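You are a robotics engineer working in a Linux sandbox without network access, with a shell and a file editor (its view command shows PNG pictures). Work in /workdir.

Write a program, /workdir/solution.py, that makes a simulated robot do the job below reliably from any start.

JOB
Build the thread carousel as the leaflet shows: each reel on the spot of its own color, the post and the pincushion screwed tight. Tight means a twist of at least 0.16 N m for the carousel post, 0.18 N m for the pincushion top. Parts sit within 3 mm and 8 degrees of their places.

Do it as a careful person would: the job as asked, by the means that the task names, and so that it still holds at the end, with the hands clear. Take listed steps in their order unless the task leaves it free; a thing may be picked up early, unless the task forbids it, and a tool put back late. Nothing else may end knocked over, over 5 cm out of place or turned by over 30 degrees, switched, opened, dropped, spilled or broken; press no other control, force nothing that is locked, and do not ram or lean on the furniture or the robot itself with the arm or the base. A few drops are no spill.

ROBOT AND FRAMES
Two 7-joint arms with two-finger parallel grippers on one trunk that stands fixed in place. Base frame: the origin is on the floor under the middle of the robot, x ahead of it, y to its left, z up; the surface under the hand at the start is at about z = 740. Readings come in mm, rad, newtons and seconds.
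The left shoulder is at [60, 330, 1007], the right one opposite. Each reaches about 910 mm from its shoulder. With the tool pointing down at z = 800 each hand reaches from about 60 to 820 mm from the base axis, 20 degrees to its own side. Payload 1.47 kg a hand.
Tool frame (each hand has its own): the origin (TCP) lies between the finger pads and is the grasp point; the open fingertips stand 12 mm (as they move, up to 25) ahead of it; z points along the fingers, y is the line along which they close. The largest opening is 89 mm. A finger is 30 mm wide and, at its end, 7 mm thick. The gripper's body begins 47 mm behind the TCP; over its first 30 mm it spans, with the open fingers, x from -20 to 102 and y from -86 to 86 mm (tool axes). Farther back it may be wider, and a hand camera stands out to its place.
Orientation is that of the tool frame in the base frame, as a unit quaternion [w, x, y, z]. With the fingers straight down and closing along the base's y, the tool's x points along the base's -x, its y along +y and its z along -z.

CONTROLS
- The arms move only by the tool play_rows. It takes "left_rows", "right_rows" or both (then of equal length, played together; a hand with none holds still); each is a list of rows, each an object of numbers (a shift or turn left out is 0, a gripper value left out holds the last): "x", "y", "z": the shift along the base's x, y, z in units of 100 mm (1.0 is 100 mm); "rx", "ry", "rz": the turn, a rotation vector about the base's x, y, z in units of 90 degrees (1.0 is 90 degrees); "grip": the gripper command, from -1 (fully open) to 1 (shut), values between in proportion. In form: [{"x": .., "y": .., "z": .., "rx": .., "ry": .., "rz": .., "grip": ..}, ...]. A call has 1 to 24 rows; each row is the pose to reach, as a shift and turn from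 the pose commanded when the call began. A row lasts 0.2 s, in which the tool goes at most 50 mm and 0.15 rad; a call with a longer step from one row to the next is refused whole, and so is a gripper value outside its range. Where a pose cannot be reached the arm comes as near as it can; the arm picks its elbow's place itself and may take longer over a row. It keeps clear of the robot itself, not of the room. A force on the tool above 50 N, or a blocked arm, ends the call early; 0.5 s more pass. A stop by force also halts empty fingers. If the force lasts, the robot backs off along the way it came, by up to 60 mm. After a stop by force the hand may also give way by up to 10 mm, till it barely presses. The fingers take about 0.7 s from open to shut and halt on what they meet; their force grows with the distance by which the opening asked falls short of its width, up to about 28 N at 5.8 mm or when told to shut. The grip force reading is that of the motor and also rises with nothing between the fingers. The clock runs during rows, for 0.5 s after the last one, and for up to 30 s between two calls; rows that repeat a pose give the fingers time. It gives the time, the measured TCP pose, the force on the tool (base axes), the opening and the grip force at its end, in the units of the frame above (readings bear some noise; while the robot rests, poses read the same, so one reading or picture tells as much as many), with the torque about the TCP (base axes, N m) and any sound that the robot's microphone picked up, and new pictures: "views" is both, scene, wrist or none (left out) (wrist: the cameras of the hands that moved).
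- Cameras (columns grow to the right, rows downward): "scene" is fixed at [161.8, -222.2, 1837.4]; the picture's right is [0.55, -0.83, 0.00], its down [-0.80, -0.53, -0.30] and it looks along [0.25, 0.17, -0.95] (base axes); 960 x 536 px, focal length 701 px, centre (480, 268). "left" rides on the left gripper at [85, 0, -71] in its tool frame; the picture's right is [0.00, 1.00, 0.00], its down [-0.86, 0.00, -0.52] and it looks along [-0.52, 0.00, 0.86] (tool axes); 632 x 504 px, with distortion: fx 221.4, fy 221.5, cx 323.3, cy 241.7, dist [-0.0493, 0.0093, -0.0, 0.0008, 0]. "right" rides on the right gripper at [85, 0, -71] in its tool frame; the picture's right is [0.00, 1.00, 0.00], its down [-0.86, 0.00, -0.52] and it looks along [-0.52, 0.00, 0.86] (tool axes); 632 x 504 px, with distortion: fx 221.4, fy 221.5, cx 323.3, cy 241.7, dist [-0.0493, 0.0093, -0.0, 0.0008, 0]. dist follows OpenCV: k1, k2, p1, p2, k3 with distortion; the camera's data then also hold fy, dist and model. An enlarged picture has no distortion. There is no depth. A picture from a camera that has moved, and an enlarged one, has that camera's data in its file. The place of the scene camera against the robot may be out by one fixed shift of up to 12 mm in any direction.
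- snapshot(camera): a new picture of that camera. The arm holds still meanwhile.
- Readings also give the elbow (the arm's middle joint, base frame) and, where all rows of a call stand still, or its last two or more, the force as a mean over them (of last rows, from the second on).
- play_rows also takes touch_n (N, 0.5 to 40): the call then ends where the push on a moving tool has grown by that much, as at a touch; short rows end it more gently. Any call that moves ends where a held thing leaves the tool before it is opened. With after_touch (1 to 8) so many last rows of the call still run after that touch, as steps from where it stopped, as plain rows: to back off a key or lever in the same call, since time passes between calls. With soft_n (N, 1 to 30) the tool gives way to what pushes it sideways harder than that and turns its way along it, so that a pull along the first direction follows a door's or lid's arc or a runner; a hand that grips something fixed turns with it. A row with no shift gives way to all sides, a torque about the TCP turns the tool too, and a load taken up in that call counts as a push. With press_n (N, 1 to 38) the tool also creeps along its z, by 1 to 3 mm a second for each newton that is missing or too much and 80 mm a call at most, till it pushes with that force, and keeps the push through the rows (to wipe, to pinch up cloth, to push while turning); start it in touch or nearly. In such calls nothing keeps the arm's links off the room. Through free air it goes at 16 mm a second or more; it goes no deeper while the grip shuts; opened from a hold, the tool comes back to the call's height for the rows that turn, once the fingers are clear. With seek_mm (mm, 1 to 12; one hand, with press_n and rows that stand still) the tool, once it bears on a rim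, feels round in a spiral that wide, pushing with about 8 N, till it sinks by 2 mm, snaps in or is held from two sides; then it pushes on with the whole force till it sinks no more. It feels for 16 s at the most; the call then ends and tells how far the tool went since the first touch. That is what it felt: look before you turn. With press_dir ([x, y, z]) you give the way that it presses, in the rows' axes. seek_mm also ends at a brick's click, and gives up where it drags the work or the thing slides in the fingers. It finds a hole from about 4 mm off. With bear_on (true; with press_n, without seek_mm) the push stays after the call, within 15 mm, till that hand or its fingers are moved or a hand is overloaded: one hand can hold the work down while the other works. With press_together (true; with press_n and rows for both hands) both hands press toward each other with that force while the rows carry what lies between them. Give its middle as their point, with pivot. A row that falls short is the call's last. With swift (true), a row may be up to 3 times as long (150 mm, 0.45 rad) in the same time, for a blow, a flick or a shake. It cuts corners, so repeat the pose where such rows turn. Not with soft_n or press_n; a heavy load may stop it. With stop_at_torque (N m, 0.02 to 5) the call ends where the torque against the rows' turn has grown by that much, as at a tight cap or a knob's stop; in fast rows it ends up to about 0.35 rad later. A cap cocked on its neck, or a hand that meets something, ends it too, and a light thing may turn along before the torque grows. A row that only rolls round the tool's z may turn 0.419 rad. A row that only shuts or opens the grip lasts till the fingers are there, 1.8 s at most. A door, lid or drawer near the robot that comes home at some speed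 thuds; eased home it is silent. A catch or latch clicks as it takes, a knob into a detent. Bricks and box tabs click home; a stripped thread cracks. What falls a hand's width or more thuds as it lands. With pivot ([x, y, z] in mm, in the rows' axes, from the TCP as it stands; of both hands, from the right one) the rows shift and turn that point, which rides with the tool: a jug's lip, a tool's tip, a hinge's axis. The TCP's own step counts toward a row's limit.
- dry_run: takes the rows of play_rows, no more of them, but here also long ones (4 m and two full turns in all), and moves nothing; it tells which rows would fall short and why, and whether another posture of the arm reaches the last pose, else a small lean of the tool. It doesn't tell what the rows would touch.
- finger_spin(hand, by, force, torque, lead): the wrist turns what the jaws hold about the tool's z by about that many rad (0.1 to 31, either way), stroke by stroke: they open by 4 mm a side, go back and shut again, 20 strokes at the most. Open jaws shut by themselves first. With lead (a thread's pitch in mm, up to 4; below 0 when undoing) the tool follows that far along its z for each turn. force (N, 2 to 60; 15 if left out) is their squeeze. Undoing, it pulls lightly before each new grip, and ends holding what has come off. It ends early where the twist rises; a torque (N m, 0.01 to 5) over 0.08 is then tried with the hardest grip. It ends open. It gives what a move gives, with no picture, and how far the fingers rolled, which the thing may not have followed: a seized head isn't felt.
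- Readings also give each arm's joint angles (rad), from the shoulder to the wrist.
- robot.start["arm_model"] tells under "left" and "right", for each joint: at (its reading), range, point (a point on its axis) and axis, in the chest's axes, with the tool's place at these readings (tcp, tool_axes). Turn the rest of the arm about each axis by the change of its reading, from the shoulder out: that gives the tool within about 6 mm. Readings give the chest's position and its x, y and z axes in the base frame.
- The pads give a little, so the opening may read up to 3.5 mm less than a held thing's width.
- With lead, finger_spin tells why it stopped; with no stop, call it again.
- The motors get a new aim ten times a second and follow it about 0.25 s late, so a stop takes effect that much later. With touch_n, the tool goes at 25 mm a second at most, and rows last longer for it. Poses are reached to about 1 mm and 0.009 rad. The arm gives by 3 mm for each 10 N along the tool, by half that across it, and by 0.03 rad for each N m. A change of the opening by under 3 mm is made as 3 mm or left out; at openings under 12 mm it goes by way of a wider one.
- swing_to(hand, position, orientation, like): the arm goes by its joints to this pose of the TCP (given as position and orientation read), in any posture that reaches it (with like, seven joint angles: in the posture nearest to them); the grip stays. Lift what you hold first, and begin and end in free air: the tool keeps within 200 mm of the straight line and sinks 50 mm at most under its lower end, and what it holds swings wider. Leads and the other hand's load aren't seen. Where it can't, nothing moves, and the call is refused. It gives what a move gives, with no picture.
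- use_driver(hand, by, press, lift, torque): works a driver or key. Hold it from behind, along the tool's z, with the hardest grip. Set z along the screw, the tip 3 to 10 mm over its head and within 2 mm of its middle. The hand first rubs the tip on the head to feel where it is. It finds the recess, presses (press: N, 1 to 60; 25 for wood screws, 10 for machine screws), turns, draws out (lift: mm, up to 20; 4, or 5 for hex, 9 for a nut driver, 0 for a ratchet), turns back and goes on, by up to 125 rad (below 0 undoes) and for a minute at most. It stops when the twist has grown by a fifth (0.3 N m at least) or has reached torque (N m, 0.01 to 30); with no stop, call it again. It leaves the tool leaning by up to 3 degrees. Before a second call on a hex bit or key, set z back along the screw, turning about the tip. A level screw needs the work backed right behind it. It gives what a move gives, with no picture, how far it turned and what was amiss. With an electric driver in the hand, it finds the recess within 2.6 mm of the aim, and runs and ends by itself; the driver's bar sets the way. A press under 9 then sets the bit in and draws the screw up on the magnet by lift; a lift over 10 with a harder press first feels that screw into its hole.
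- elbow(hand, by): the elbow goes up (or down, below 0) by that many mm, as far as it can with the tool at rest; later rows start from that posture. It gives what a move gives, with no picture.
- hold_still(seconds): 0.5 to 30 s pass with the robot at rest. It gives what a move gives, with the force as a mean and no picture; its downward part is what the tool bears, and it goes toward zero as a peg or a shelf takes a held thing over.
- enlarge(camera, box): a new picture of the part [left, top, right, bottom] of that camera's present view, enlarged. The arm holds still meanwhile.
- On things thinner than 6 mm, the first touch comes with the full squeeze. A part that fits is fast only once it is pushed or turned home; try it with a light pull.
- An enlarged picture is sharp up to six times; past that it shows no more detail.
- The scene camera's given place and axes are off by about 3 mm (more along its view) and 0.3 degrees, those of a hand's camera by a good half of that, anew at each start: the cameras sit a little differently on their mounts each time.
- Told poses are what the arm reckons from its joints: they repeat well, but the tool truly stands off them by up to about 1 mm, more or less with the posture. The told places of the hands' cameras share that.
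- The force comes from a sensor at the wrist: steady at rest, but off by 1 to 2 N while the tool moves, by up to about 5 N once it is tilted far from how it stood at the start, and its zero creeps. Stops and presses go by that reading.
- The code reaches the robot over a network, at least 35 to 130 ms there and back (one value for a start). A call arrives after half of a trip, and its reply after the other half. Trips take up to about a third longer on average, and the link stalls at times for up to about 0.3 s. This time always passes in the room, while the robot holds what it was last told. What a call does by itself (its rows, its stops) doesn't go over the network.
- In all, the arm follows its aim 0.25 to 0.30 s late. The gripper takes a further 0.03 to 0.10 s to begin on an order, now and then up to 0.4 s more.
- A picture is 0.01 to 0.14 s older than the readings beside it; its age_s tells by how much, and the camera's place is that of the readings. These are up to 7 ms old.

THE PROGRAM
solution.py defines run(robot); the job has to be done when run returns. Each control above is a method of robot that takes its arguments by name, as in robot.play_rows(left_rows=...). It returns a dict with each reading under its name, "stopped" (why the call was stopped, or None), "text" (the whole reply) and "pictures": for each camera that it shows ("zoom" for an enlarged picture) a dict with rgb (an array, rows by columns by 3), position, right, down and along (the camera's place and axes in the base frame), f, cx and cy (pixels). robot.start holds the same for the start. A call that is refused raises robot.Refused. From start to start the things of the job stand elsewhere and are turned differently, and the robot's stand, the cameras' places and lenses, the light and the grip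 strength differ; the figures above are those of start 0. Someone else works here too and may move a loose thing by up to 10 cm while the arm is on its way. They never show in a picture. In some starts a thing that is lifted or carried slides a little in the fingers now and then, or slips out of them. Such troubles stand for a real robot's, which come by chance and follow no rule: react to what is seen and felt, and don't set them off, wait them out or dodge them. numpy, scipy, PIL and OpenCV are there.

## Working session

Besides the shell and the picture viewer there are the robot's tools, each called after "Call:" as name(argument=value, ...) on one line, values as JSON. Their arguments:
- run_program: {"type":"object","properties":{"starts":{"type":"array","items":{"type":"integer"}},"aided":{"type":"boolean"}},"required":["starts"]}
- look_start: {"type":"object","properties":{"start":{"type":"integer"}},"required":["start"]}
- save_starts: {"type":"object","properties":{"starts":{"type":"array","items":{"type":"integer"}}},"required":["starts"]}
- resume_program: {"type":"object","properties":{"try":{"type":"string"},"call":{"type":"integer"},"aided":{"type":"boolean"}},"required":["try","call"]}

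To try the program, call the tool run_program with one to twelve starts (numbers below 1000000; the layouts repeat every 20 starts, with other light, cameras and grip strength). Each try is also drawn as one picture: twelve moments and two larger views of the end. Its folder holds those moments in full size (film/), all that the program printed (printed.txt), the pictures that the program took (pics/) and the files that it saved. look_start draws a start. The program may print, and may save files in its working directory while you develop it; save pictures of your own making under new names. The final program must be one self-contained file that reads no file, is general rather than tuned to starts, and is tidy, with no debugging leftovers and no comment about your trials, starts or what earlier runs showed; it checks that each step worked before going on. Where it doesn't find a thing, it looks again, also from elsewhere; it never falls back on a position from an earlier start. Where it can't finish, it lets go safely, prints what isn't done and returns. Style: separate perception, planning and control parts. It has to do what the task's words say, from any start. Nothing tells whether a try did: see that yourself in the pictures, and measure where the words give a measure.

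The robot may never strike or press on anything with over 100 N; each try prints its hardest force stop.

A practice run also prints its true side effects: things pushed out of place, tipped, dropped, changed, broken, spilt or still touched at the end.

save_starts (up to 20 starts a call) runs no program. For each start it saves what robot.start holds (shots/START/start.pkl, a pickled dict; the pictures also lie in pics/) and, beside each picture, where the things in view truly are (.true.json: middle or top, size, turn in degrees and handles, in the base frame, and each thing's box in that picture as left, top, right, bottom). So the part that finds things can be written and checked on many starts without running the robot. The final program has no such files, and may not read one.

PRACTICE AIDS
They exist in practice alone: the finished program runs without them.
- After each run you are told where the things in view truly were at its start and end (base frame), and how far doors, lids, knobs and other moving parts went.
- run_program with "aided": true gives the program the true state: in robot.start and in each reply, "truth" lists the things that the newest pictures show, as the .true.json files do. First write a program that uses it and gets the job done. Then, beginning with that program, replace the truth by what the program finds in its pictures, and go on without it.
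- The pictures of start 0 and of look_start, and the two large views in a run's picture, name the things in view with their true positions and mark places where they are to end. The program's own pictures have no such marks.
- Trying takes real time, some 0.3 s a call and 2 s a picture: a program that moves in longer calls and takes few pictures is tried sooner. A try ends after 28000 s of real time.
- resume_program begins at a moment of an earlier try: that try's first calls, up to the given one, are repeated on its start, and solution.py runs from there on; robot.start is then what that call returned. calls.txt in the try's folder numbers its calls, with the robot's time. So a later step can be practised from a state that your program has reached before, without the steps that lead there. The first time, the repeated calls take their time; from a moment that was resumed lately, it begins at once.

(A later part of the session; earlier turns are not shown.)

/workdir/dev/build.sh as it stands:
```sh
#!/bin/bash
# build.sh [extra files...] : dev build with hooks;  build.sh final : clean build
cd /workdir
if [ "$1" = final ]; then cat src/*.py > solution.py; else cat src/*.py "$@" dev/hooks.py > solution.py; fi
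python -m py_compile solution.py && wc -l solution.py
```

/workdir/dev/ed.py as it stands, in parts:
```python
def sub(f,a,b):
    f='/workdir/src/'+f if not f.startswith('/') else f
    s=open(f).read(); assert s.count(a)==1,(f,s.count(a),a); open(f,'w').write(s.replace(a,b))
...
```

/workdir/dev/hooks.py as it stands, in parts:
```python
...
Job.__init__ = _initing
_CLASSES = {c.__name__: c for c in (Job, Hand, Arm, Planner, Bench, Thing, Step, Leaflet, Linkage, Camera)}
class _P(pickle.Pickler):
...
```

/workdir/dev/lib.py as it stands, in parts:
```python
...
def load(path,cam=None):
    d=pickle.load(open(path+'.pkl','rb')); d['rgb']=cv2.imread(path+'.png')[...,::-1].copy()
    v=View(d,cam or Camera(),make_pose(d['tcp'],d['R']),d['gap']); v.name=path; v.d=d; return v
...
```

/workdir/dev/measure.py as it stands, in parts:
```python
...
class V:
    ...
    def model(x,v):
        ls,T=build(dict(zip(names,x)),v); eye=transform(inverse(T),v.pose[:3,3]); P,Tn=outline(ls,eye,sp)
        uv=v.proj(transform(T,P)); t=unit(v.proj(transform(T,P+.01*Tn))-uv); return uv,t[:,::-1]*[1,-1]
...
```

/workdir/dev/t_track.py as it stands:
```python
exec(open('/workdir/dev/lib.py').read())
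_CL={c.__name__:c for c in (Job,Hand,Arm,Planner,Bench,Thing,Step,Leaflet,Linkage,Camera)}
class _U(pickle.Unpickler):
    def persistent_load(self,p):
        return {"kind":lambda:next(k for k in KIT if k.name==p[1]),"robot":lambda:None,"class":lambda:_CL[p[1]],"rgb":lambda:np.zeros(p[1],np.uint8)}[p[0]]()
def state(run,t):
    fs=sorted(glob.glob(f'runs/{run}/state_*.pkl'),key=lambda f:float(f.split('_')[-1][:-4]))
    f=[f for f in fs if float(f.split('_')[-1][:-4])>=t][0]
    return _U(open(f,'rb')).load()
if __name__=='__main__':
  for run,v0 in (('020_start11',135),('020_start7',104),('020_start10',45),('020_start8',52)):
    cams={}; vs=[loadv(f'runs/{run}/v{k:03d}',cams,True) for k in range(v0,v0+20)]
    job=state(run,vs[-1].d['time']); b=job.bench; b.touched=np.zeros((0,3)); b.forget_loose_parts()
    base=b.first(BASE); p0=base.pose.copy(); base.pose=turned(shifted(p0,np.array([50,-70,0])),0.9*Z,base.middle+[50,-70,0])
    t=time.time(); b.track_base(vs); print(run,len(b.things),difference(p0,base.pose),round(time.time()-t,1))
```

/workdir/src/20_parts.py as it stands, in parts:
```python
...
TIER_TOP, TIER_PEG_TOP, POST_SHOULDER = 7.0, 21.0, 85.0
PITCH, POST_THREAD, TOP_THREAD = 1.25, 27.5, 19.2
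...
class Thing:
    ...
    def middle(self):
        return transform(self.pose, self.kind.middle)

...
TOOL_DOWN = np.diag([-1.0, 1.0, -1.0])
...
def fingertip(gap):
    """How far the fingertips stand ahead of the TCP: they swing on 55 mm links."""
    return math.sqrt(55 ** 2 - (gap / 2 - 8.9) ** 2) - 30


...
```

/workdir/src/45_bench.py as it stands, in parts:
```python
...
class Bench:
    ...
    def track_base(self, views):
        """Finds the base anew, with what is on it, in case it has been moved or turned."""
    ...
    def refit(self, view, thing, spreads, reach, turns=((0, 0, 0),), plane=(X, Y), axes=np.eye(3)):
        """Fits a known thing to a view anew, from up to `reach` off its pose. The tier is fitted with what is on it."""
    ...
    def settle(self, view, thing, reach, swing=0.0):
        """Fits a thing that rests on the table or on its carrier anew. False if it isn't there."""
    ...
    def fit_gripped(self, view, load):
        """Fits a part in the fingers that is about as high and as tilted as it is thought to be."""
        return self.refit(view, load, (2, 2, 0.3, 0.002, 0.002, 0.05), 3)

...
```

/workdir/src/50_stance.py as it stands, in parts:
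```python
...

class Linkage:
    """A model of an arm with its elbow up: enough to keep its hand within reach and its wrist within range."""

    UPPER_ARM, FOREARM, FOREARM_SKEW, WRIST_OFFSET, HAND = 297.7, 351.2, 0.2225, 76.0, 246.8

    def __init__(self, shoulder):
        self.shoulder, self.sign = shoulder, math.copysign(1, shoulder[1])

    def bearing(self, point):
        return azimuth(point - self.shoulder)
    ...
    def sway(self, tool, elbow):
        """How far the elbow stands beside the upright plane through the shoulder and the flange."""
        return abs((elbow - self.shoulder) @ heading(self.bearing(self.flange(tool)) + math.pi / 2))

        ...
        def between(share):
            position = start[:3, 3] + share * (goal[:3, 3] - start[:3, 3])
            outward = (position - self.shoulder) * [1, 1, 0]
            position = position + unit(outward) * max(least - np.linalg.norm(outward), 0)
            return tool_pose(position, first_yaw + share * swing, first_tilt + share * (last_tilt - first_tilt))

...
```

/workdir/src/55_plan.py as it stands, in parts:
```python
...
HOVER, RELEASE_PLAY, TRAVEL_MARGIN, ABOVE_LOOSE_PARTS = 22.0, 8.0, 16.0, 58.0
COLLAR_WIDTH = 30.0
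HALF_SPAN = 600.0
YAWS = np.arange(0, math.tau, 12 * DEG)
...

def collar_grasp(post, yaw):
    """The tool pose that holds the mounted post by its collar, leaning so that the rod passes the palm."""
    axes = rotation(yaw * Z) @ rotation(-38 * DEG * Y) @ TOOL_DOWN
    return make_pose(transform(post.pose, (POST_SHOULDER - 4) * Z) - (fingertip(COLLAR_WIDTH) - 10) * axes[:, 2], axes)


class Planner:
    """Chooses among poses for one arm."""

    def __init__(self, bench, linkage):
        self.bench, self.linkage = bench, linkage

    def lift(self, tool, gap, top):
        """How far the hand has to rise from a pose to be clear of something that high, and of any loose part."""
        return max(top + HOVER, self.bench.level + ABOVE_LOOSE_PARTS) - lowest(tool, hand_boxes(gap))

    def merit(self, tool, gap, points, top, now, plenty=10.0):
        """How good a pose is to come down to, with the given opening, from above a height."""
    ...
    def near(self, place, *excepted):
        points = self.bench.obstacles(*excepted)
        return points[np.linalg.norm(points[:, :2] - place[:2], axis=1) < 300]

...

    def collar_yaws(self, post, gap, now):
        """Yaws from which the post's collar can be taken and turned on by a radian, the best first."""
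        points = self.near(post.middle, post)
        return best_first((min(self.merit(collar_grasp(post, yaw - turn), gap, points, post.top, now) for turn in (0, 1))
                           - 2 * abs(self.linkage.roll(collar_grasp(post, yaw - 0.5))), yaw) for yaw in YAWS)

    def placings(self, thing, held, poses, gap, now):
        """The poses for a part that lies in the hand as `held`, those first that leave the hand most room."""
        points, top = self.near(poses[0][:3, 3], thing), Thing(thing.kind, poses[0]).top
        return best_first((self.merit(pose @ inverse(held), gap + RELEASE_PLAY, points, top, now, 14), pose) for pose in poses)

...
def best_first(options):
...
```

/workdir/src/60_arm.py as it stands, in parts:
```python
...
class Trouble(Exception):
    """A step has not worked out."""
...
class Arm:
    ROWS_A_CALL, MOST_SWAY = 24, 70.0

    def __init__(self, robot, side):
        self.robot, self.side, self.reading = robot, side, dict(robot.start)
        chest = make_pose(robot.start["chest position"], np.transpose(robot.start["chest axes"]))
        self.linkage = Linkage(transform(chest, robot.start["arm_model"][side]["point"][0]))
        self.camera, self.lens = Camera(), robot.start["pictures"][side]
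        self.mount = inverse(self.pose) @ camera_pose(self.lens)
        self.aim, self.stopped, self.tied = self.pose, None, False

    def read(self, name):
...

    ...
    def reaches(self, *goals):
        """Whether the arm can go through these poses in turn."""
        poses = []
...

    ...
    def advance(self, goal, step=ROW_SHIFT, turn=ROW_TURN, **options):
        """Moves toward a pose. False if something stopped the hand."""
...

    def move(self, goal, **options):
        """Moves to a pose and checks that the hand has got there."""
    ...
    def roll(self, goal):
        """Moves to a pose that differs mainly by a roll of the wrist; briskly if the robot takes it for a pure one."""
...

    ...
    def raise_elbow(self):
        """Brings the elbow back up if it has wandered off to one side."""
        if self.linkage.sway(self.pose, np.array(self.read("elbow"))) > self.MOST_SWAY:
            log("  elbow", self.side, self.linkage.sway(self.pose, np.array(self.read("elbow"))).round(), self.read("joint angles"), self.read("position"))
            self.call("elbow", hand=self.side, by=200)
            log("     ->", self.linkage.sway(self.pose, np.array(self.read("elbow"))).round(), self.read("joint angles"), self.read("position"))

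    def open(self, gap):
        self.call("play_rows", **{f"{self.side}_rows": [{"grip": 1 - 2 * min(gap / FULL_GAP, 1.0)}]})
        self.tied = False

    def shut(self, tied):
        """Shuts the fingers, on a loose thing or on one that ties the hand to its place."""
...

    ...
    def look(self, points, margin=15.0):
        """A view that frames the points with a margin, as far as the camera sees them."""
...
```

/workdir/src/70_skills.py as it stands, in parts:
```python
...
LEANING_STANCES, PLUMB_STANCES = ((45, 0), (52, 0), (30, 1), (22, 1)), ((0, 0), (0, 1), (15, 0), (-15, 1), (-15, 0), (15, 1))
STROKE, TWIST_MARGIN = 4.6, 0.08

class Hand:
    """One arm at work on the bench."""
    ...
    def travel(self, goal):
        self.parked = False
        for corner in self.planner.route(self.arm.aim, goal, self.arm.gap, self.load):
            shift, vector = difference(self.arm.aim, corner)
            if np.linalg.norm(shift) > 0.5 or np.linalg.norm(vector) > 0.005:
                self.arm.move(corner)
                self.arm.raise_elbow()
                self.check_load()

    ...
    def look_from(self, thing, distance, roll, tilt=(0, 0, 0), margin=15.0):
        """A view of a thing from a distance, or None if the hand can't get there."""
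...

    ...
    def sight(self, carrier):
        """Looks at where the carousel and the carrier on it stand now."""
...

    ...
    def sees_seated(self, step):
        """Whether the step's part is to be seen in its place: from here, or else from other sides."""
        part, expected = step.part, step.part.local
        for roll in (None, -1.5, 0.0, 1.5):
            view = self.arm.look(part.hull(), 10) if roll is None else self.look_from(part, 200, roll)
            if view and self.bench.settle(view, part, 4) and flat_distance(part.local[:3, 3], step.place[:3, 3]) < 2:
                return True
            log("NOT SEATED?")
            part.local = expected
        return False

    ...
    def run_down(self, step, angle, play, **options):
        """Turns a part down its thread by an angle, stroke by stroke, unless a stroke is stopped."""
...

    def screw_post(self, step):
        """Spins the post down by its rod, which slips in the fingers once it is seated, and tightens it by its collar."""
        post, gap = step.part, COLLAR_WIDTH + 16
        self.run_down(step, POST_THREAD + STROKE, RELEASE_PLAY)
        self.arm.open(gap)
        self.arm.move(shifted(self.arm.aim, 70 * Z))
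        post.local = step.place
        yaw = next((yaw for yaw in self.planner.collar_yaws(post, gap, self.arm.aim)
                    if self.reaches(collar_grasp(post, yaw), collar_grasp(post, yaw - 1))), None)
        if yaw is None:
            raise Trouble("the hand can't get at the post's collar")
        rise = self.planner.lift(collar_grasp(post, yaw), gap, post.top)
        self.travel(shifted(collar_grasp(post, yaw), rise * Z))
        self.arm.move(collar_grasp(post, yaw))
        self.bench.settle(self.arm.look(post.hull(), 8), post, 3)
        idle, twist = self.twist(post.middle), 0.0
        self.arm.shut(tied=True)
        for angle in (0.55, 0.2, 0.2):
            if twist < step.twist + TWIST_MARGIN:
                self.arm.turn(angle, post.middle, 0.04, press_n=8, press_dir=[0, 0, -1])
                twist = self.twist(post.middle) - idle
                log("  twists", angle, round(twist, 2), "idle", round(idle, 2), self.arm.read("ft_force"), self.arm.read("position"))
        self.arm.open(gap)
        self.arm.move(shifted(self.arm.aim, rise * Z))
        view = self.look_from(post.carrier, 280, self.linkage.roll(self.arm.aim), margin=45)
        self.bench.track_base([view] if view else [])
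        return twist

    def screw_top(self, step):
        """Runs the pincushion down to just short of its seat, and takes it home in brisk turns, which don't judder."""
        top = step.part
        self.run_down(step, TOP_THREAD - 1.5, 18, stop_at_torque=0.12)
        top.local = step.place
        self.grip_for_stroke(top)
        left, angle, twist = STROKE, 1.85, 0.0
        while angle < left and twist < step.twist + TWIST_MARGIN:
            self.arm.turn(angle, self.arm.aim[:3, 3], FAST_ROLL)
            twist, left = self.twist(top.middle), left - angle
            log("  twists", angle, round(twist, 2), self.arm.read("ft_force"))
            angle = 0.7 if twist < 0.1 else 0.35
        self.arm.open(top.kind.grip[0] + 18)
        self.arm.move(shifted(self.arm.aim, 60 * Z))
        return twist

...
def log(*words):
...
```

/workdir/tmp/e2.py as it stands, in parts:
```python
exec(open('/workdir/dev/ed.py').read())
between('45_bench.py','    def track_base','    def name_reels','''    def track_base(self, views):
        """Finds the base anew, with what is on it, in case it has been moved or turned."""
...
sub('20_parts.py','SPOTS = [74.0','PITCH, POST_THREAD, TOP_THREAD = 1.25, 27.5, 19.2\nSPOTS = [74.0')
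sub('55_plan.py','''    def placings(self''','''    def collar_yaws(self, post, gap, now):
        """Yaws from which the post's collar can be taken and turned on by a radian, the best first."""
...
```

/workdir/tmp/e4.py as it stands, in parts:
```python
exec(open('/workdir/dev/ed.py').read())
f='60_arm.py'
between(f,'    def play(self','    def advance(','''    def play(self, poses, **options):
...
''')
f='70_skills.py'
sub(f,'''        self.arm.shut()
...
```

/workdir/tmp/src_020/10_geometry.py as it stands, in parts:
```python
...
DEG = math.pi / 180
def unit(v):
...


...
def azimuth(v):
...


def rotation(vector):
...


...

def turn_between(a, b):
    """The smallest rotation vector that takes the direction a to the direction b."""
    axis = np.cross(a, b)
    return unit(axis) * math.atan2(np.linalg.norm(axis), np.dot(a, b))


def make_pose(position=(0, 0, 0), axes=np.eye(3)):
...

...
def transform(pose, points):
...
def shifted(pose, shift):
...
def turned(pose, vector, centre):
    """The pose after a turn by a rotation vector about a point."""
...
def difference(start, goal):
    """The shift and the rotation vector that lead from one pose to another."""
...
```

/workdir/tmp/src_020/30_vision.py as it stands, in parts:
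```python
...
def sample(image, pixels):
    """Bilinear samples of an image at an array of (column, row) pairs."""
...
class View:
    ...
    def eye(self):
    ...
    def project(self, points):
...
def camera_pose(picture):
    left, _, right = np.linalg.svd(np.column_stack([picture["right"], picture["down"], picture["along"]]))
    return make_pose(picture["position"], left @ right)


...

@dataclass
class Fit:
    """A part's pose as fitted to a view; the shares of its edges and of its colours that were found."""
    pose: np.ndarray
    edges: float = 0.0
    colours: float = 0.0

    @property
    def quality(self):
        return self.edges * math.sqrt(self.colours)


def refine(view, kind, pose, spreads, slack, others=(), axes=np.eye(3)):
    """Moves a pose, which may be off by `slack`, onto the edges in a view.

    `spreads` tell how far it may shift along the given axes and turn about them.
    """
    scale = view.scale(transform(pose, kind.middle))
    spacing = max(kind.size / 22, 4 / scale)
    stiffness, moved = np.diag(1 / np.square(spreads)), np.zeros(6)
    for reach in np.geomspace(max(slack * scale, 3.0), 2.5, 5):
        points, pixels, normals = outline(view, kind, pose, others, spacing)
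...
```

```bash
cd /workdir && cp -r src tmp/src_039 && cat > tmp/e1.py <<'E'
exec(open('/workdir/dev/ed.py').read())
sub('55_plan.py','COLLAR_WIDTH = 30.0\n','')
between('55_plan.py','def collar_grasp','class Planner','''@dataclass
class Hold:
    """A place at which the mounted post can be gripped, the hand leaning so that the rod passes the palm."""
    width: float
    height: float
    overlap: float
    tilt: float

    @property
    def gap(self):
        return self.width + 16

    def grasp(self, post, yaw):
        axes = rotation(yaw * Z) @ rotation(-self.tilt * Y) @ TOOL_DOWN
        return make_pose(transform(post.pose, self.height * Z) - (fingertip(self.width) - self.overlap) * axes[:, 2], axes)


FOOT, COLLAR = Hold(37.8, 23.8, 13.0, 45 * DEG), Hold(30.0, POST_SHOULDER - 4, 10.0, 38 * DEG)


''')
between('55_plan.py','    def collar_yaws','    def placings','''    def post_grasps(self, post, now):
        """Ways to take the mounted post and turn it on by a radian, as (hold, yaw). The wide foot gives the most twist."""
        points = self.near(post.middle, post)
        points = points[np.linalg.norm(points[:, :2] - post.middle[:2], axis=1) > 45]
        return [(hold, yaw) for hold in (FOOT, COLLAR) for yaw in best_first(
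            (min(self.merit(hold.grasp(post, yaw - turn), hold.gap, points, post.top, now) for turn in (0, 0.33, 0.67, 1))
             - 2 * abs(self.linkage.roll(hold.grasp(post, yaw - 0.5))), yaw) for yaw in YAWS)]

''')
between('70_skills.py','    def screw_post','    def screw_top','''    def screw_post(self, step):
        """Spins the post down by its rod, which slips in the fingers once it is seated, and tightens it by a wider hold."""
        post = step.part
        self.run_down(step, POST_THREAD + STROKE, RELEASE_PLAY)
        self.arm.open(COLLAR.gap)
        self.arm.move(shifted(self.arm.aim, 70 * Z))
        post.local = step.place
        hold, yaw = next(((hold, yaw) for hold, yaw in self.planner.post_grasps(post, self.arm.aim)
                          if self.reaches(hold.grasp(post, yaw), hold.grasp(post, yaw - 1))), (None, None))
        if not hold:
            raise Trouble("the hand can't get a hold on the post")
        log(" hold", hold, yaw / DEG)
        grasp = partial(hold.grasp, post, yaw)
        rise = self.planner.lift(grasp(), hold.gap, post.top)
        self.arm.open(hold.gap)
        self.travel(shifted(grasp(), rise * Z))
        self.sight(post)
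        if not self.arm.advance(grasp(), touch_n=6):
            raise Trouble("the fingers met something on their way to the post")
        idle, twist = self.twist(post.middle), 0.0
        self.arm.shut(tied=True)
        log("  grip", self.arm.gap, self.arm.read("ft_force"), self.arm.read("grasp_force"), self.arm.read("joint angles"))
        for angle in (0.5, 0.1, 0.1, 0.1, 0.1, 0.1):
            if twist < HOME_TWIST:
                self.arm.turn(angle, post.middle, 0.04, press_n=8, press_dir=[0, 0, -1])
                twist = max(twist, self.twist(post.middle) - idle)
                log("  twists", angle, round(self.twist(post.middle) - idle, 2), "idle", round(idle, 2), self.arm.read("ft_force"), self.arm.read("position"))
        self.arm.open(hold.gap)
        self.arm.move(shifted(self.arm.aim, rise * Z))
        view = self.look_from(post.carrier, 280, self.linkage.roll(self.arm.aim), margin=45)
        self.bench.track_base([view] if view else [])
        return twist

''')
sub('70_skills.py','STROKE, TWIST_MARGIN = 4.6, 0.08','STROKE, TWIST_MARGIN, HOME_TWIST = 4.6, 0.08, 0.33')
# chain
sub('50_stance.py','''class Linkage:
''','''class Joints:
    """An arm's seven joints. They follow the tool with the least motion that they can, so the elbow drifts."""

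    def __init__(self, model, chest):
        self.points, self.axes = transform(chest, model["point"]), unit(np.array(model["axis"])) @ chest[:3, :3].T
        self.tool = chest @ make_pose(model["tcp"], nearest_rotation(np.transpose(model["tool_axes"])))
        self.angles, (self.low, self.high) = np.array(model["at"]), np.transpose(model["range"])

    def posed(self, angles):
        """A point on each joint's axis, the axes, and the tool's pose at these angles."""
        motion, points, axes = np.eye(4), [], []
        for point, axis, turn in zip(self.points, self.axes, angles - self.angles):
            points.append(transform(motion, point))
            axes.append(motion[:3, :3] @ axis)
            motion = motion @ turned(np.eye(4), turn * axis, point)
        return np.array(points), np.array(axes), motion @ self.tool

    def elbows(self, angles, poses):
        """Yields where the elbow will be as the tool goes through the poses."""
        for pose in poses:
            for share in (0.5, 1.0, 1.0):
                points, axes, tool = self.posed(angles)
                shift, vector = difference(tool, pose)
                jacobian = np.vstack([np.cross(axes, tool[:3, 3] - points).T / 1000, axes.T])
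                change = jacobian.T @ np.linalg.solve(jacobian @ jacobian.T + 1e-4 * np.eye(6), [*shift / 1000, *vector])
                angles = np.clip(angles + share * change, self.low, self.high)
            yield self.posed(angles)[0][3]


class Linkage:
''')
sub('10_geometry.py','''def turn_between(a, b):''','''def nearest_rotation(matrix):
    left, _, right = np.linalg.svd(matrix)
    return left @ right


def turn_between(a, b):''')
sub('30_vision.py','''    left, _, right = np.linalg.svd(np.column_stack([picture["right"], picture["down"], picture["along"]]))
    return make_pose(picture["position"], left @ right)''','''    return make_pose(picture["position"], nearest_rotation(np.transpose([picture[axis] for axis in ("right", "down", "along")])))''')
sub('60_arm.py','''        self.linkage = Linkage(transform(chest, robot.start["arm_model"][side]["point"][0]))
''','''        self.joints = Joints(robot.start["arm_model"][side], chest)
        self.linkage = Linkage(self.joints.points[0])
''')
sub('60_arm.py','ROWS_A_CALL, MOST_SWAY = 24, 70.0','ROWS_A_CALL, SLIGHT_SWAY, MOST_SWAY = 24, 70.0, 110.0')
sub('60_arm.py','''np.array(self.read("elbow"))) > self.MOST_SWAY:''','''np.array(self.read("elbow"))) > self.SLIGHT_SWAY:''')
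sub('60_arm.py','''    def open(self, gap):''','''    def fly(self, goal):
        """Moves to a pose through free air, halting to raise the elbow before that can swing out into the room."""
        way = self.linkage.way(self.aim, goal)
        self.raise_elbow()
        while way:
            elbows = self.joints.elbows(np.array(self.read("joint angles")), way)
            count = next((max(row, 2) for row, elbow in enumerate(elbows) if self.linkage.sway(way[row], elbow) > self.MOST_SWAY),
                         len(way))
            self.move(way[:count][-1])
            self.raise_elbow()
            way = way[count:]

    def open(self, gap):''')
sub('70_skills.py','''                self.arm.move(corner)
                self.arm.raise_elbow()
''','''                self.arm.fly(corner)
''')
# tier yaw
sub('70_skills.py','self.bench.settle(view, part, 4) and','self.bench.settle(view, part, 4, 20 * DEG) and')
sub('45_bench.py','''        return self.refit(view, load, (2, 2, 0.3, 0.002, 0.002, 0.05), 3)''','''        turns = np.outer(np.arange(-16, 17, 2) * DEG if load.kind.repeats else [0], load.pose[:3, 2])
        return self.refit(view, load, (2, 2, 0.3, 0.002, 0.002, 0.05), 3, turns)''')
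E
python tmp/e1.py && cat > tmp/spy4.py <<'E'
STOP_AT = 1
def phase(v,c,Ns=(16,18,20,24)):
    a=np.arange(360)*DEG; r=np.arange(2.3,3.7,0.02); c=c.copy()
    for it in range(4):
        P=c+r[None,:,None]*np.stack([np.cos(a),np.sin(a),0*a],-1)[:,None]
        g=sample(cv2.GaussianBlur(v.rgb.astype(np.float32),(0,0),0.8),v.project(P)); s=np.linalg.norm(g[:,4:]-g[:,:-4],axis=2)
        w=s**4; R=(w*r[2:-2]).sum(1)/w.sum(1)
        A=np.column_stack([np.cos(a),np.sin(a),np.ones(360)]); x=np.linalg.lstsq(A,R,rcond=None)[0]; c[:2]+=x[:2]
        if it==1: r=np.arange(x[2]-.3,x[2]+.3,0.01)
    res=np.clip(R-A@x,-.06,.06); H={N:(res*np.exp(1j*N*a)).mean() for N in Ns}
    return H
def _facet(self, post, tag):
    self.bench.settle(self.look_from(post, 200, 0.5), post, 3)
    c = transform(post.pose, 159 * Z)
    H = phase(self.arm.look(np.array([c]), 8), c, (16,))[16]
    print("   spy", tag, round(np.angle(H) / 16 / DEG, 1), round(abs(H) * 1000), "base yaw", round(azimuth(post.carrier.pose[:3, 0]) / DEG, 1))
_rd = Hand.run_down
def _spun(self, step, *a, **k):
    _rd(self, step, *a, **k)
    self.arm.open(46); self.arm.move(shifted(self.arm.aim, 70 * Z)); step.part.local = step.place
    _facet(self, step.part, "spun")
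Hand.run_down = _spun
_sp = Hand.screw_post
def _post(self, step):
    twist = _sp(self, step); _facet(self, step.part, f"tight {twist:.2f}")
    Hand.run_down = lambda *a, **k: None
    twist = _sp(self, step); _facet(self, step.part, f"again {twist:.2f}")
    return twist
Hand.screw_post = _post
E
dev/build.sh tmp/spy4.py; grep -h "spy" runs/038_start1[89]/printed.txt
```

```text
2092 solution.py
   spy spun -6.2 9
   spy 0.55 idle -0.03 -0.04 twist 0.23 idle 0.05 grip 22.0 2.8 9
   spy 0.55 idle -0.02 -0.16 twist 0.21 idle 0.04 grip 21.9 1.5 8
   spy 0.9 idle -0.02 -0.07 twist 0.21 idle 0.05 grip 21.2 -0.4 9
   spy spun 7.6 7
   spy 0.55 idle -0.04 -0.03 twist 0.32 idle -0.01 grip 27.8 9.0 11
   spy 0.55 idle -0.02 -0.02 twist 0.36 idle 0.01 grip 28.0 7.4 9
   spy 0.9 idle -0.01 -0.04 twist 0.43 idle 0.03 grip 28.0 11.0 9
```

Call:
run_program(starts=[18,16], aided=true)

```text
start 18: the program ran to its end; ended at 97 s after 66 calls; force stops 0; side effects: none; picture: runs/040_start18/film.png
truly, at the start (base frame, mm): quilting thread reel middle [372.0, 425.0, 763.0], turned -47.0 degrees; quilting thread reel middle [312.0, 526.0, 763.0], turned 32.0 degrees; quilting thread reel middle [557.0, 418.0, 763.0], turned -142.0 degrees; quilting thread reel middle [420.0, 502.0, 763.0], turned -61.0 degrees; quilting thread reel middle [587.0, 355.0, 763.0], turned -143.0 degrees; quilting thread reel middle [369.0, 335.0, 763.0], turned 130.0 degrees; quilting thread reel middle [559.0, 493.0, 763.0], turned -9.0 degrees; quilting thread reel middle [692.0, 516.0, 763.0], turned 29.0 degrees; upper tier middle [658.0, -162.0, 751.0], turned -176.0 degrees; brass thimble middle [349.0, -3.0, 751.0], turned 174.0 degrees; wound bobbin middle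 [289.0, 145.0, 746.0], turned 113.0 degrees; wound bobbin middle [327.0, 60.0, 746.0], turned -8.0 degrees; brass thimble middle [302.0, -268.0, 751.0], turned 72.0 degrees; wound bobbin middle [402.0, -29.0, 746.0], turned 160.0 degrees; wound bobbin middle [371.0, -257.0, 746.0], turned 135.0 degrees; ribbon roll middle [491.0, -189.0, 750.0], turned -127.0 degrees
truly, at the end (base frame, mm): quilting thread reel middle [372.0, 425.0, 763.0], turned -47.0 degrees; quilting thread reel middle [312.0, 526.0, 763.0], turned 32.0 degrees; quilting thread reel middle [557.0, 418.0, 763.0], turned -142.0 degrees; quilting thread reel middle [420.0, 502.0, 763.0], turned -61.0 degrees; quilting thread reel middle [587.0, 355.0, 763.0], turned -143.0 degrees; quilting thread reel middle [369.0, 335.0, 763.0], turned 130.0 degrees; quilting thread reel middle [559.0, 493.0, 763.0], turned -9.0 degrees; quilting thread reel middle [692.0, 516.0, 763.0], turned 29.0 degrees; upper tier middle [658.0, -162.0, 751.0], turned -176.0 degrees; brass thimble middle [349.0, -3.0, 751.0], turned 174.0 degrees; wound bobbin middle [289.0, 145.0, 746.0], turned 113.0 degrees; wound bobbin middle [327.0, 60.0, 746.0], turned -8.0 degrees; brass thimble middle [302.0, -268.0, 751.0], turned 72.0 degrees; wound bobbin middle [402.0, -29.0, 746.0], turned 160.0 degrees; wound bobbin middle [371.0, -257.0, 746.0], turned 135.0 degrees; ribbon roll middle [491.0, -189.0, 750.0], turned -127.0 degrees

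start 16: the program ran to its end; ended at 103 s after 75 calls; force stops 0; side effects: none; picture: runs/040_start16/film.png
truly, at the start (base frame, mm): quilting thread reel middle [455.0, 270.0, 763.0], turned -127.0 degrees; quilting thread reel middle [246.0, 363.0, 763.0], turned -92.0 degrees; quilting thread reel middle [460.0, 465.0, 763.0], turned 97.0 degrees; quilting thread reel middle [241.0, 503.0, 763.0], turned -141.0 degrees; quilting thread reel middle [588.0, 387.0, 763.0], turned -88.0 degrees; quilting thread reel middle [340.0, 274.0, 763.0], turned -18.0 degrees; quilting thread reel middle [481.0, 394.0, 763.0], turned -7.0 degrees; quilting thread reel middle [383.0, 402.0, 763.0], turned -5.0 degrees; upper tier middle [482.0, -168.0, 751.0], turned 110.0 degrees; brass thimble middle [507.0, -52.0, 751.0], turned 6.0 degrees; wound bobbin middle [429.0, -58.0, 746.0], turned 164.0 degrees; wound bobbin middle [269.0, -27.0, 746.0], turned 14.0 degrees; brass thimble middle [328.0, -274.0, 751.0], turned 73.0 degrees; wound bobbin middle [588.0, -69.0, 746.0], turned -44.0 degrees; wound bobbin middle [637.0, -199.0, 746.0], turned 121.0 degrees; ribbon roll middle [306.0, -348.0, 750.0], turned 82.0 degrees
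truly, at the end (base frame, mm): quilting thread reel middle [455.0, 270.0, 763.0], turned -127.0 degrees; quilting thread reel middle [246.0, 363.0, 763.0], turned -92.0 degrees; quilting thread reel middle [460.0, 465.0, 763.0], turned 97.0 degrees; quilting thread reel middle [241.0, 503.0, 763.0], turned -141.0 degrees; quilting thread reel middle [588.0, 387.0, 763.0], turned -88.0 degrees; quilting thread reel middle [340.0, 274.0, 763.0], turned -18.0 degrees; quilting thread reel middle [481.0, 394.0, 763.0], turned -7.0 degrees; quilting thread reel middle [383.0, 402.0, 763.0], turned -5.0 degrees; upper tier middle [482.0, -168.0, 751.0], turned 110.0 degrees; brass thimble middle [507.0, -52.0, 751.0], turned 6.0 degrees; wound bobbin middle [429.0, -58.0, 746.0], turned 164.0 degrees; wound bobbin middle [269.0, -27.0, 746.0], turned 14.0 degrees; brass thimble middle [328.0, -274.0, 751.0], turned 73.0 degrees; wound bobbin middle [588.0, -69.0, 746.0], turned -44.0 degrees; wound bobbin middle [637.0, -199.0, 746.0], turned 121.0 degrees; ribbon roll middle [306.0, -348.0, 750.0], turned 82.0 degrees
```

```bash
cd /workdir; for s in 18 16; do sed 's/  */ /g' runs/040_start$s/printed.txt | cut -c1-220 | head -40; done
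```

```text
stock [] v000
[('base', [474.0, 151.0, 769.0], 0, 0.65), ('upper tier', [657.0, -161.0, 750.0], 0, 0.69), ('post', [483.0, -325.0, 755.0], 94, 0.61), ('pincushion', [460.0, 321.0, 764.0], 0, 0.63), ('tape measure', [382.0, -161.0, 750
 elbow right 71.0 [0.429, 0.651, 0.698, 1.426, -0.426, 1.223, -1.691] [429.3, 163.5, 917.4]
 -> 59.0 [0.501, 0.618, 0.588, 1.431, -0.349, 1.203, -1.733] [429.3, 163.5, 917.4]
calibrated right [1. 0.15 1.33] [-0.13 0.04 0. ] [475.24 150.04 739.97] 0.14
calibrated left [-1.92 -0.1 -0.9 ] [-0.04 0.08 0.01] [475.27 150.36 740.02] 0.11
STEP 0 post t=85.8
 elbow left 101.0 [0.38, -0.698, -0.485, 2.613, -0.344, 1.063, -0.284] [378.5, 381.3, 965.7]
 -> 11.0 [-0.108, -0.616, -0.059, 2.623, -0.014, 1.011, -0.564] [378.4, 381.0, 965.5]
 elbow left 90.0 [0.049, -0.586, -0.489, 2.412, -0.274, 1.271, -1.859] [339.9, 499.9, 999.5]
 -> 56.0 [-0.155, -0.541, -0.326, 2.417, -0.173, 1.246, -1.955] [339.8, 500.1, 999.4]
NOT done: post, blue reel, teal reel, green reel, yellow reel, orange reel, red reel, pink reel, purple reel, upper tier, black bobbin, black bobbin, white bobbin, white bobbin, thimble, thimble, ribbon roll, tape measur
Traceback (most recent call last):
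 File "solution.py", line 2087, in run
 _run(robot)
 ~~~~^^^^^^^
 File "solution.py", line 1981, in run
 job.build()
 ~~~~~~~~~^^
 File "solution.py", line 1954, in build
 self.persist(partial(self.do, step))
 ~~~~~~~~~~~~^^^^^^^^^^^^^^^^^^^^^^^^
 File "solution.py", line 1898, in persist
 return action()
 File "solution.py", line 1936, in do
 checkpoint(self, step)
 ~~~~~~~~~~^^^^^^^^^^^^
 File "solution.py", line 2069, in checkpoint
 with open(f"state_{now:.1f}.pkl", "wb") as f: _P(f).dump(job)
 ~~~~~~~~~~^^^^^
_pickle.PicklingError: Can't pickle <class '<run_path>.Joints'>: import of module '<run_path>' failed

 
stock [] v000
[('base', [427.0, 100.0, 771.0], 0, 0.63), ('upper tier', [484.0, -168.0, 752.0], 0, 0.64), ('post', [283.0, -80.0, 755.0], 93, 0.66), ('pincushion', [268.0, 433.0, 764.0], 0, 0.61), ('tape measure', [263.0, -194.0, 750.
calibrated right [-0.08 1.04 0.57] [-0.16 -0. -0.07] [425.44 100. 740.04] 0.25
 elbow right 99.0 [0.89, -0.698, -0.471, 2.594, -0.393, 1.11, 0.019] [364.2, -229.8, 970.5]
 -> 12.0 [0.414, -0.616, -0.065, 2.606, -0.087, 1.042, -0.246] [365.0, -229.8, 970.7]
 elbow right 100.0 [0.435, -0.756, -0.405, 2.557, -0.29, 1.278, -1.1] [347.3, -351.8, 991.8]
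 -> 75.0 [0.314, -0.726, -0.311, 2.564, -0.22, 1.257, -1.169] [347.3, -351.6, 991.6]
 elbow right 108.0 [0.333, -0.745, -0.449, 2.51, -0.307, 1.333, -1.504] [340.2, -400.3, 1000.1]
 -> 16.0 [-0.15, -0.66, -0.073, 2.52, -0.049, 1.279, -1.766] [340.6, -399.8, 1000.0]
calibrated left [ 1.03 -0.6 0.86] [-0.15 0.06 -0.07] [425.59 100.26 739.81] 0.12
STEP 0 post t=91.9
 elbow left 97.0 [0.358, -0.761, -0.415, 2.655, -0.318, 1.101, -0.34] [360.9, 364.3, 967.7]
 -> 77.0 [0.26, -0.737, -0.333, 2.66, -0.248, 1.082, -0.401] [360.7, 364.1, 967.5]
 elbow left 104.0 [0.288, -0.749, -0.445, 2.609, -0.318, 1.155, -0.712] [355.2, 398.1, 975.8]
 -> 5.0 [-0.216, -0.668, -0.023, 2.618, 0.01, 1.105, -1.005] [356.1, 397.9, 975.5]
NOT done: post, blue reel, teal reel, green reel, yellow reel, orange reel, red reel, pink reel, purple reel, upper tier, black bobbin, black bobbin, white bobbin, white bobbin, thimble, thimble, ribbon roll, tape measur
Traceback (most recent call last):
 File "solution.py", line 2087, in run
 _run(robot)
 ~~~~^^^^^^^
 File "solution.py", line 1981, in run
 job.build()
 ~~~~~~~~~^^
 File "solution.py", line 1954, in build
 self.persist(partial(self.do, step))
 ~~~~~~~~~~~~^^^^^^^^^^^^^^^^^^^^^^^^
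 File "solution.py", line 1898, in persist
 return action()
 File "solution.py", line 1936, in do
 checkpoint(self, step)
 ~~~~~~~~~~^^^^^^^^^^^^
 File "solution.py", line 2069, in checkpoint
 with open(f"state_{now:.1f}.pkl", "wb") as f: _P(f).dump(job)
 ~~~~~~~~~~^^^^^
_pickle.PicklingError: Can't pickle <class '<run_path>.Joints'>: import of module '<run_path>' failed

 
```

```bash
cd /workdir && sed -i 's/Leaflet, Linkage, Camera)}/Leaflet, Linkage, Camera, Joints)}/' dev/hooks.py && sed -i 's/Leaflet,Linkage,Camera)}/Leaflet,Linkage,Camera,Joints)}/' dev/t_track.py && dev/build.sh tmp/spy4.py
```

```text
2092 solution.py
```

Call:
run_program(starts=[18,16], aided=true)

```text
start 18: the program ran to its end; ended at 327 s after 220 calls; force stops 0; side effects: none; picture: runs/041_start18/film.png
truly, at the start (base frame, mm): quilting thread reel middle [372.0, 425.0, 763.0], turned -47.0 degrees; quilting thread reel middle [312.0, 526.0, 763.0], turned 32.0 degrees; quilting thread reel middle [557.0, 418.0, 763.0], turned -142.0 degrees; quilting thread reel middle [420.0, 502.0, 763.0], turned -61.0 degrees; quilting thread reel middle [587.0, 355.0, 763.0], turned -143.0 degrees; quilting thread reel middle [369.0, 335.0, 763.0], turned 130.0 degrees; quilting thread reel middle [559.0, 493.0, 763.0], turned -9.0 degrees; quilting thread reel middle [692.0, 516.0, 763.0], turned 29.0 degrees; upper tier middle [658.0, -162.0, 751.0], turned -176.0 degrees; brass thimble middle [349.0, -3.0, 751.0], turned 174.0 degrees; wound bobbin middle [289.0, 145.0, 746.0], turned 113.0 degrees; wound bobbin middle [327.0, 60.0, 746.0], turned -8.0 degrees; brass thimble middle [302.0, -268.0, 751.0], turned 72.0 degrees; wound bobbin middle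 [402.0, -29.0, 746.0], turned 160.0 degrees; wound bobbin middle [371.0, -257.0, 746.0], turned 135.0 degrees; ribbon roll middle [491.0, -189.0, 750.0], turned -127.0 degrees
truly, at the end (base frame, mm): quilting thread reel middle [372.0, 425.0, 763.0], turned -47.0 degrees; quilting thread reel middle [312.0, 526.0, 763.0], turned 32.0 degrees; quilting thread reel middle [557.0, 418.0, 763.0], turned -142.0 degrees; quilting thread reel middle [420.0, 502.0, 763.0], turned -61.0 degrees; quilting thread reel middle [587.0, 355.0, 763.0], turned -143.0 degrees; quilting thread reel middle [369.0, 335.0, 763.0], turned 130.0 degrees; quilting thread reel middle [559.0, 493.0, 763.0], turned -9.0 degrees; quilting thread reel middle [692.0, 516.0, 763.0], turned 29.0 degrees; upper tier middle [658.0, -162.0, 751.0], turned -176.0 degrees; brass thimble middle [349.0, -3.0, 751.0], turned 174.0 degrees; wound bobbin middle [289.0, 145.0, 746.0], turned 113.0 degrees; wound bobbin middle [327.0, 60.0, 746.0], turned -8.0 degrees; brass thimble middle [302.0, -268.0, 751.0], turned 72.0 degrees; wound bobbin middle [402.0, -29.0, 746.0], turned 160.0 degrees; wound bobbin middle [371.0, -257.0, 746.0], turned 135.0 degrees; ribbon roll middle [491.0, -189.0, 750.0], turned -127.0 degrees

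start 16: the program ran to its end; ended at 433 s after 285 calls; force stops 1, the hardest at 51 N; side effects: none; picture: runs/041_start16/film.png
truly, at the start (base frame, mm): quilting thread reel middle [455.0, 270.0, 763.0], turned -127.0 degrees; quilting thread reel middle [246.0, 363.0, 763.0], turned -92.0 degrees; quilting thread reel middle [460.0, 465.0, 763.0], turned 97.0 degrees; quilting thread reel middle [241.0, 503.0, 763.0], turned -141.0 degrees; quilting thread reel middle [588.0, 387.0, 763.0], turned -88.0 degrees; quilting thread reel middle [340.0, 274.0, 763.0], turned -18.0 degrees; quilting thread reel middle [481.0, 394.0, 763.0], turned -7.0 degrees; quilting thread reel middle [383.0, 402.0, 763.0], turned -5.0 degrees; upper tier middle [482.0, -168.0, 751.0], turned 110.0 degrees; brass thimble middle [507.0, -52.0, 751.0], turned 6.0 degrees; wound bobbin middle [429.0, -58.0, 746.0], turned 164.0 degrees; wound bobbin middle [269.0, -27.0, 746.0], turned 14.0 degrees; brass thimble middle [328.0, -274.0, 751.0], turned 73.0 degrees; wound bobbin middle [588.0, -69.0, 746.0], turned -44.0 degrees; wound bobbin middle [637.0, -199.0, 746.0], turned 121.0 degrees; ribbon roll middle [306.0, -348.0, 750.0], turned 82.0 degrees
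truly, at the end (base frame, mm): quilting thread reel middle [455.0, 270.0, 763.0], turned -127.0 degrees; quilting thread reel middle [246.0, 363.0, 763.0], turned -92.0 degrees; quilting thread reel middle [460.0, 465.0, 763.0], turned 97.0 degrees; quilting thread reel middle [241.0, 503.0, 763.0], turned -141.0 degrees; quilting thread reel middle [588.0, 387.0, 763.0], turned -88.0 degrees; quilting thread reel middle [340.0, 274.0, 763.0], turned -18.0 degrees; quilting thread reel middle [481.0, 394.0, 763.0], turned -7.0 degrees; quilting thread reel middle [383.0, 402.0, 763.0], turned -5.0 degrees; upper tier middle [482.0, -168.0, 751.0], turned 110.0 degrees; brass thimble middle [507.0, -52.0, 751.0], turned 6.0 degrees; wound bobbin middle [429.0, -58.0, 746.0], turned 164.0 degrees; wound bobbin middle [269.0, -27.0, 746.0], turned 14.0 degrees; brass thimble middle [328.0, -274.0, 751.0], turned 73.0 degrees; wound bobbin middle [588.0, -69.0, 746.0], turned -44.0 degrees; wound bobbin middle [637.0, -199.0, 746.0], turned 121.0 degrees; ribbon roll middle [306.0, -348.0, 750.0], turned 82.0 degrees
```

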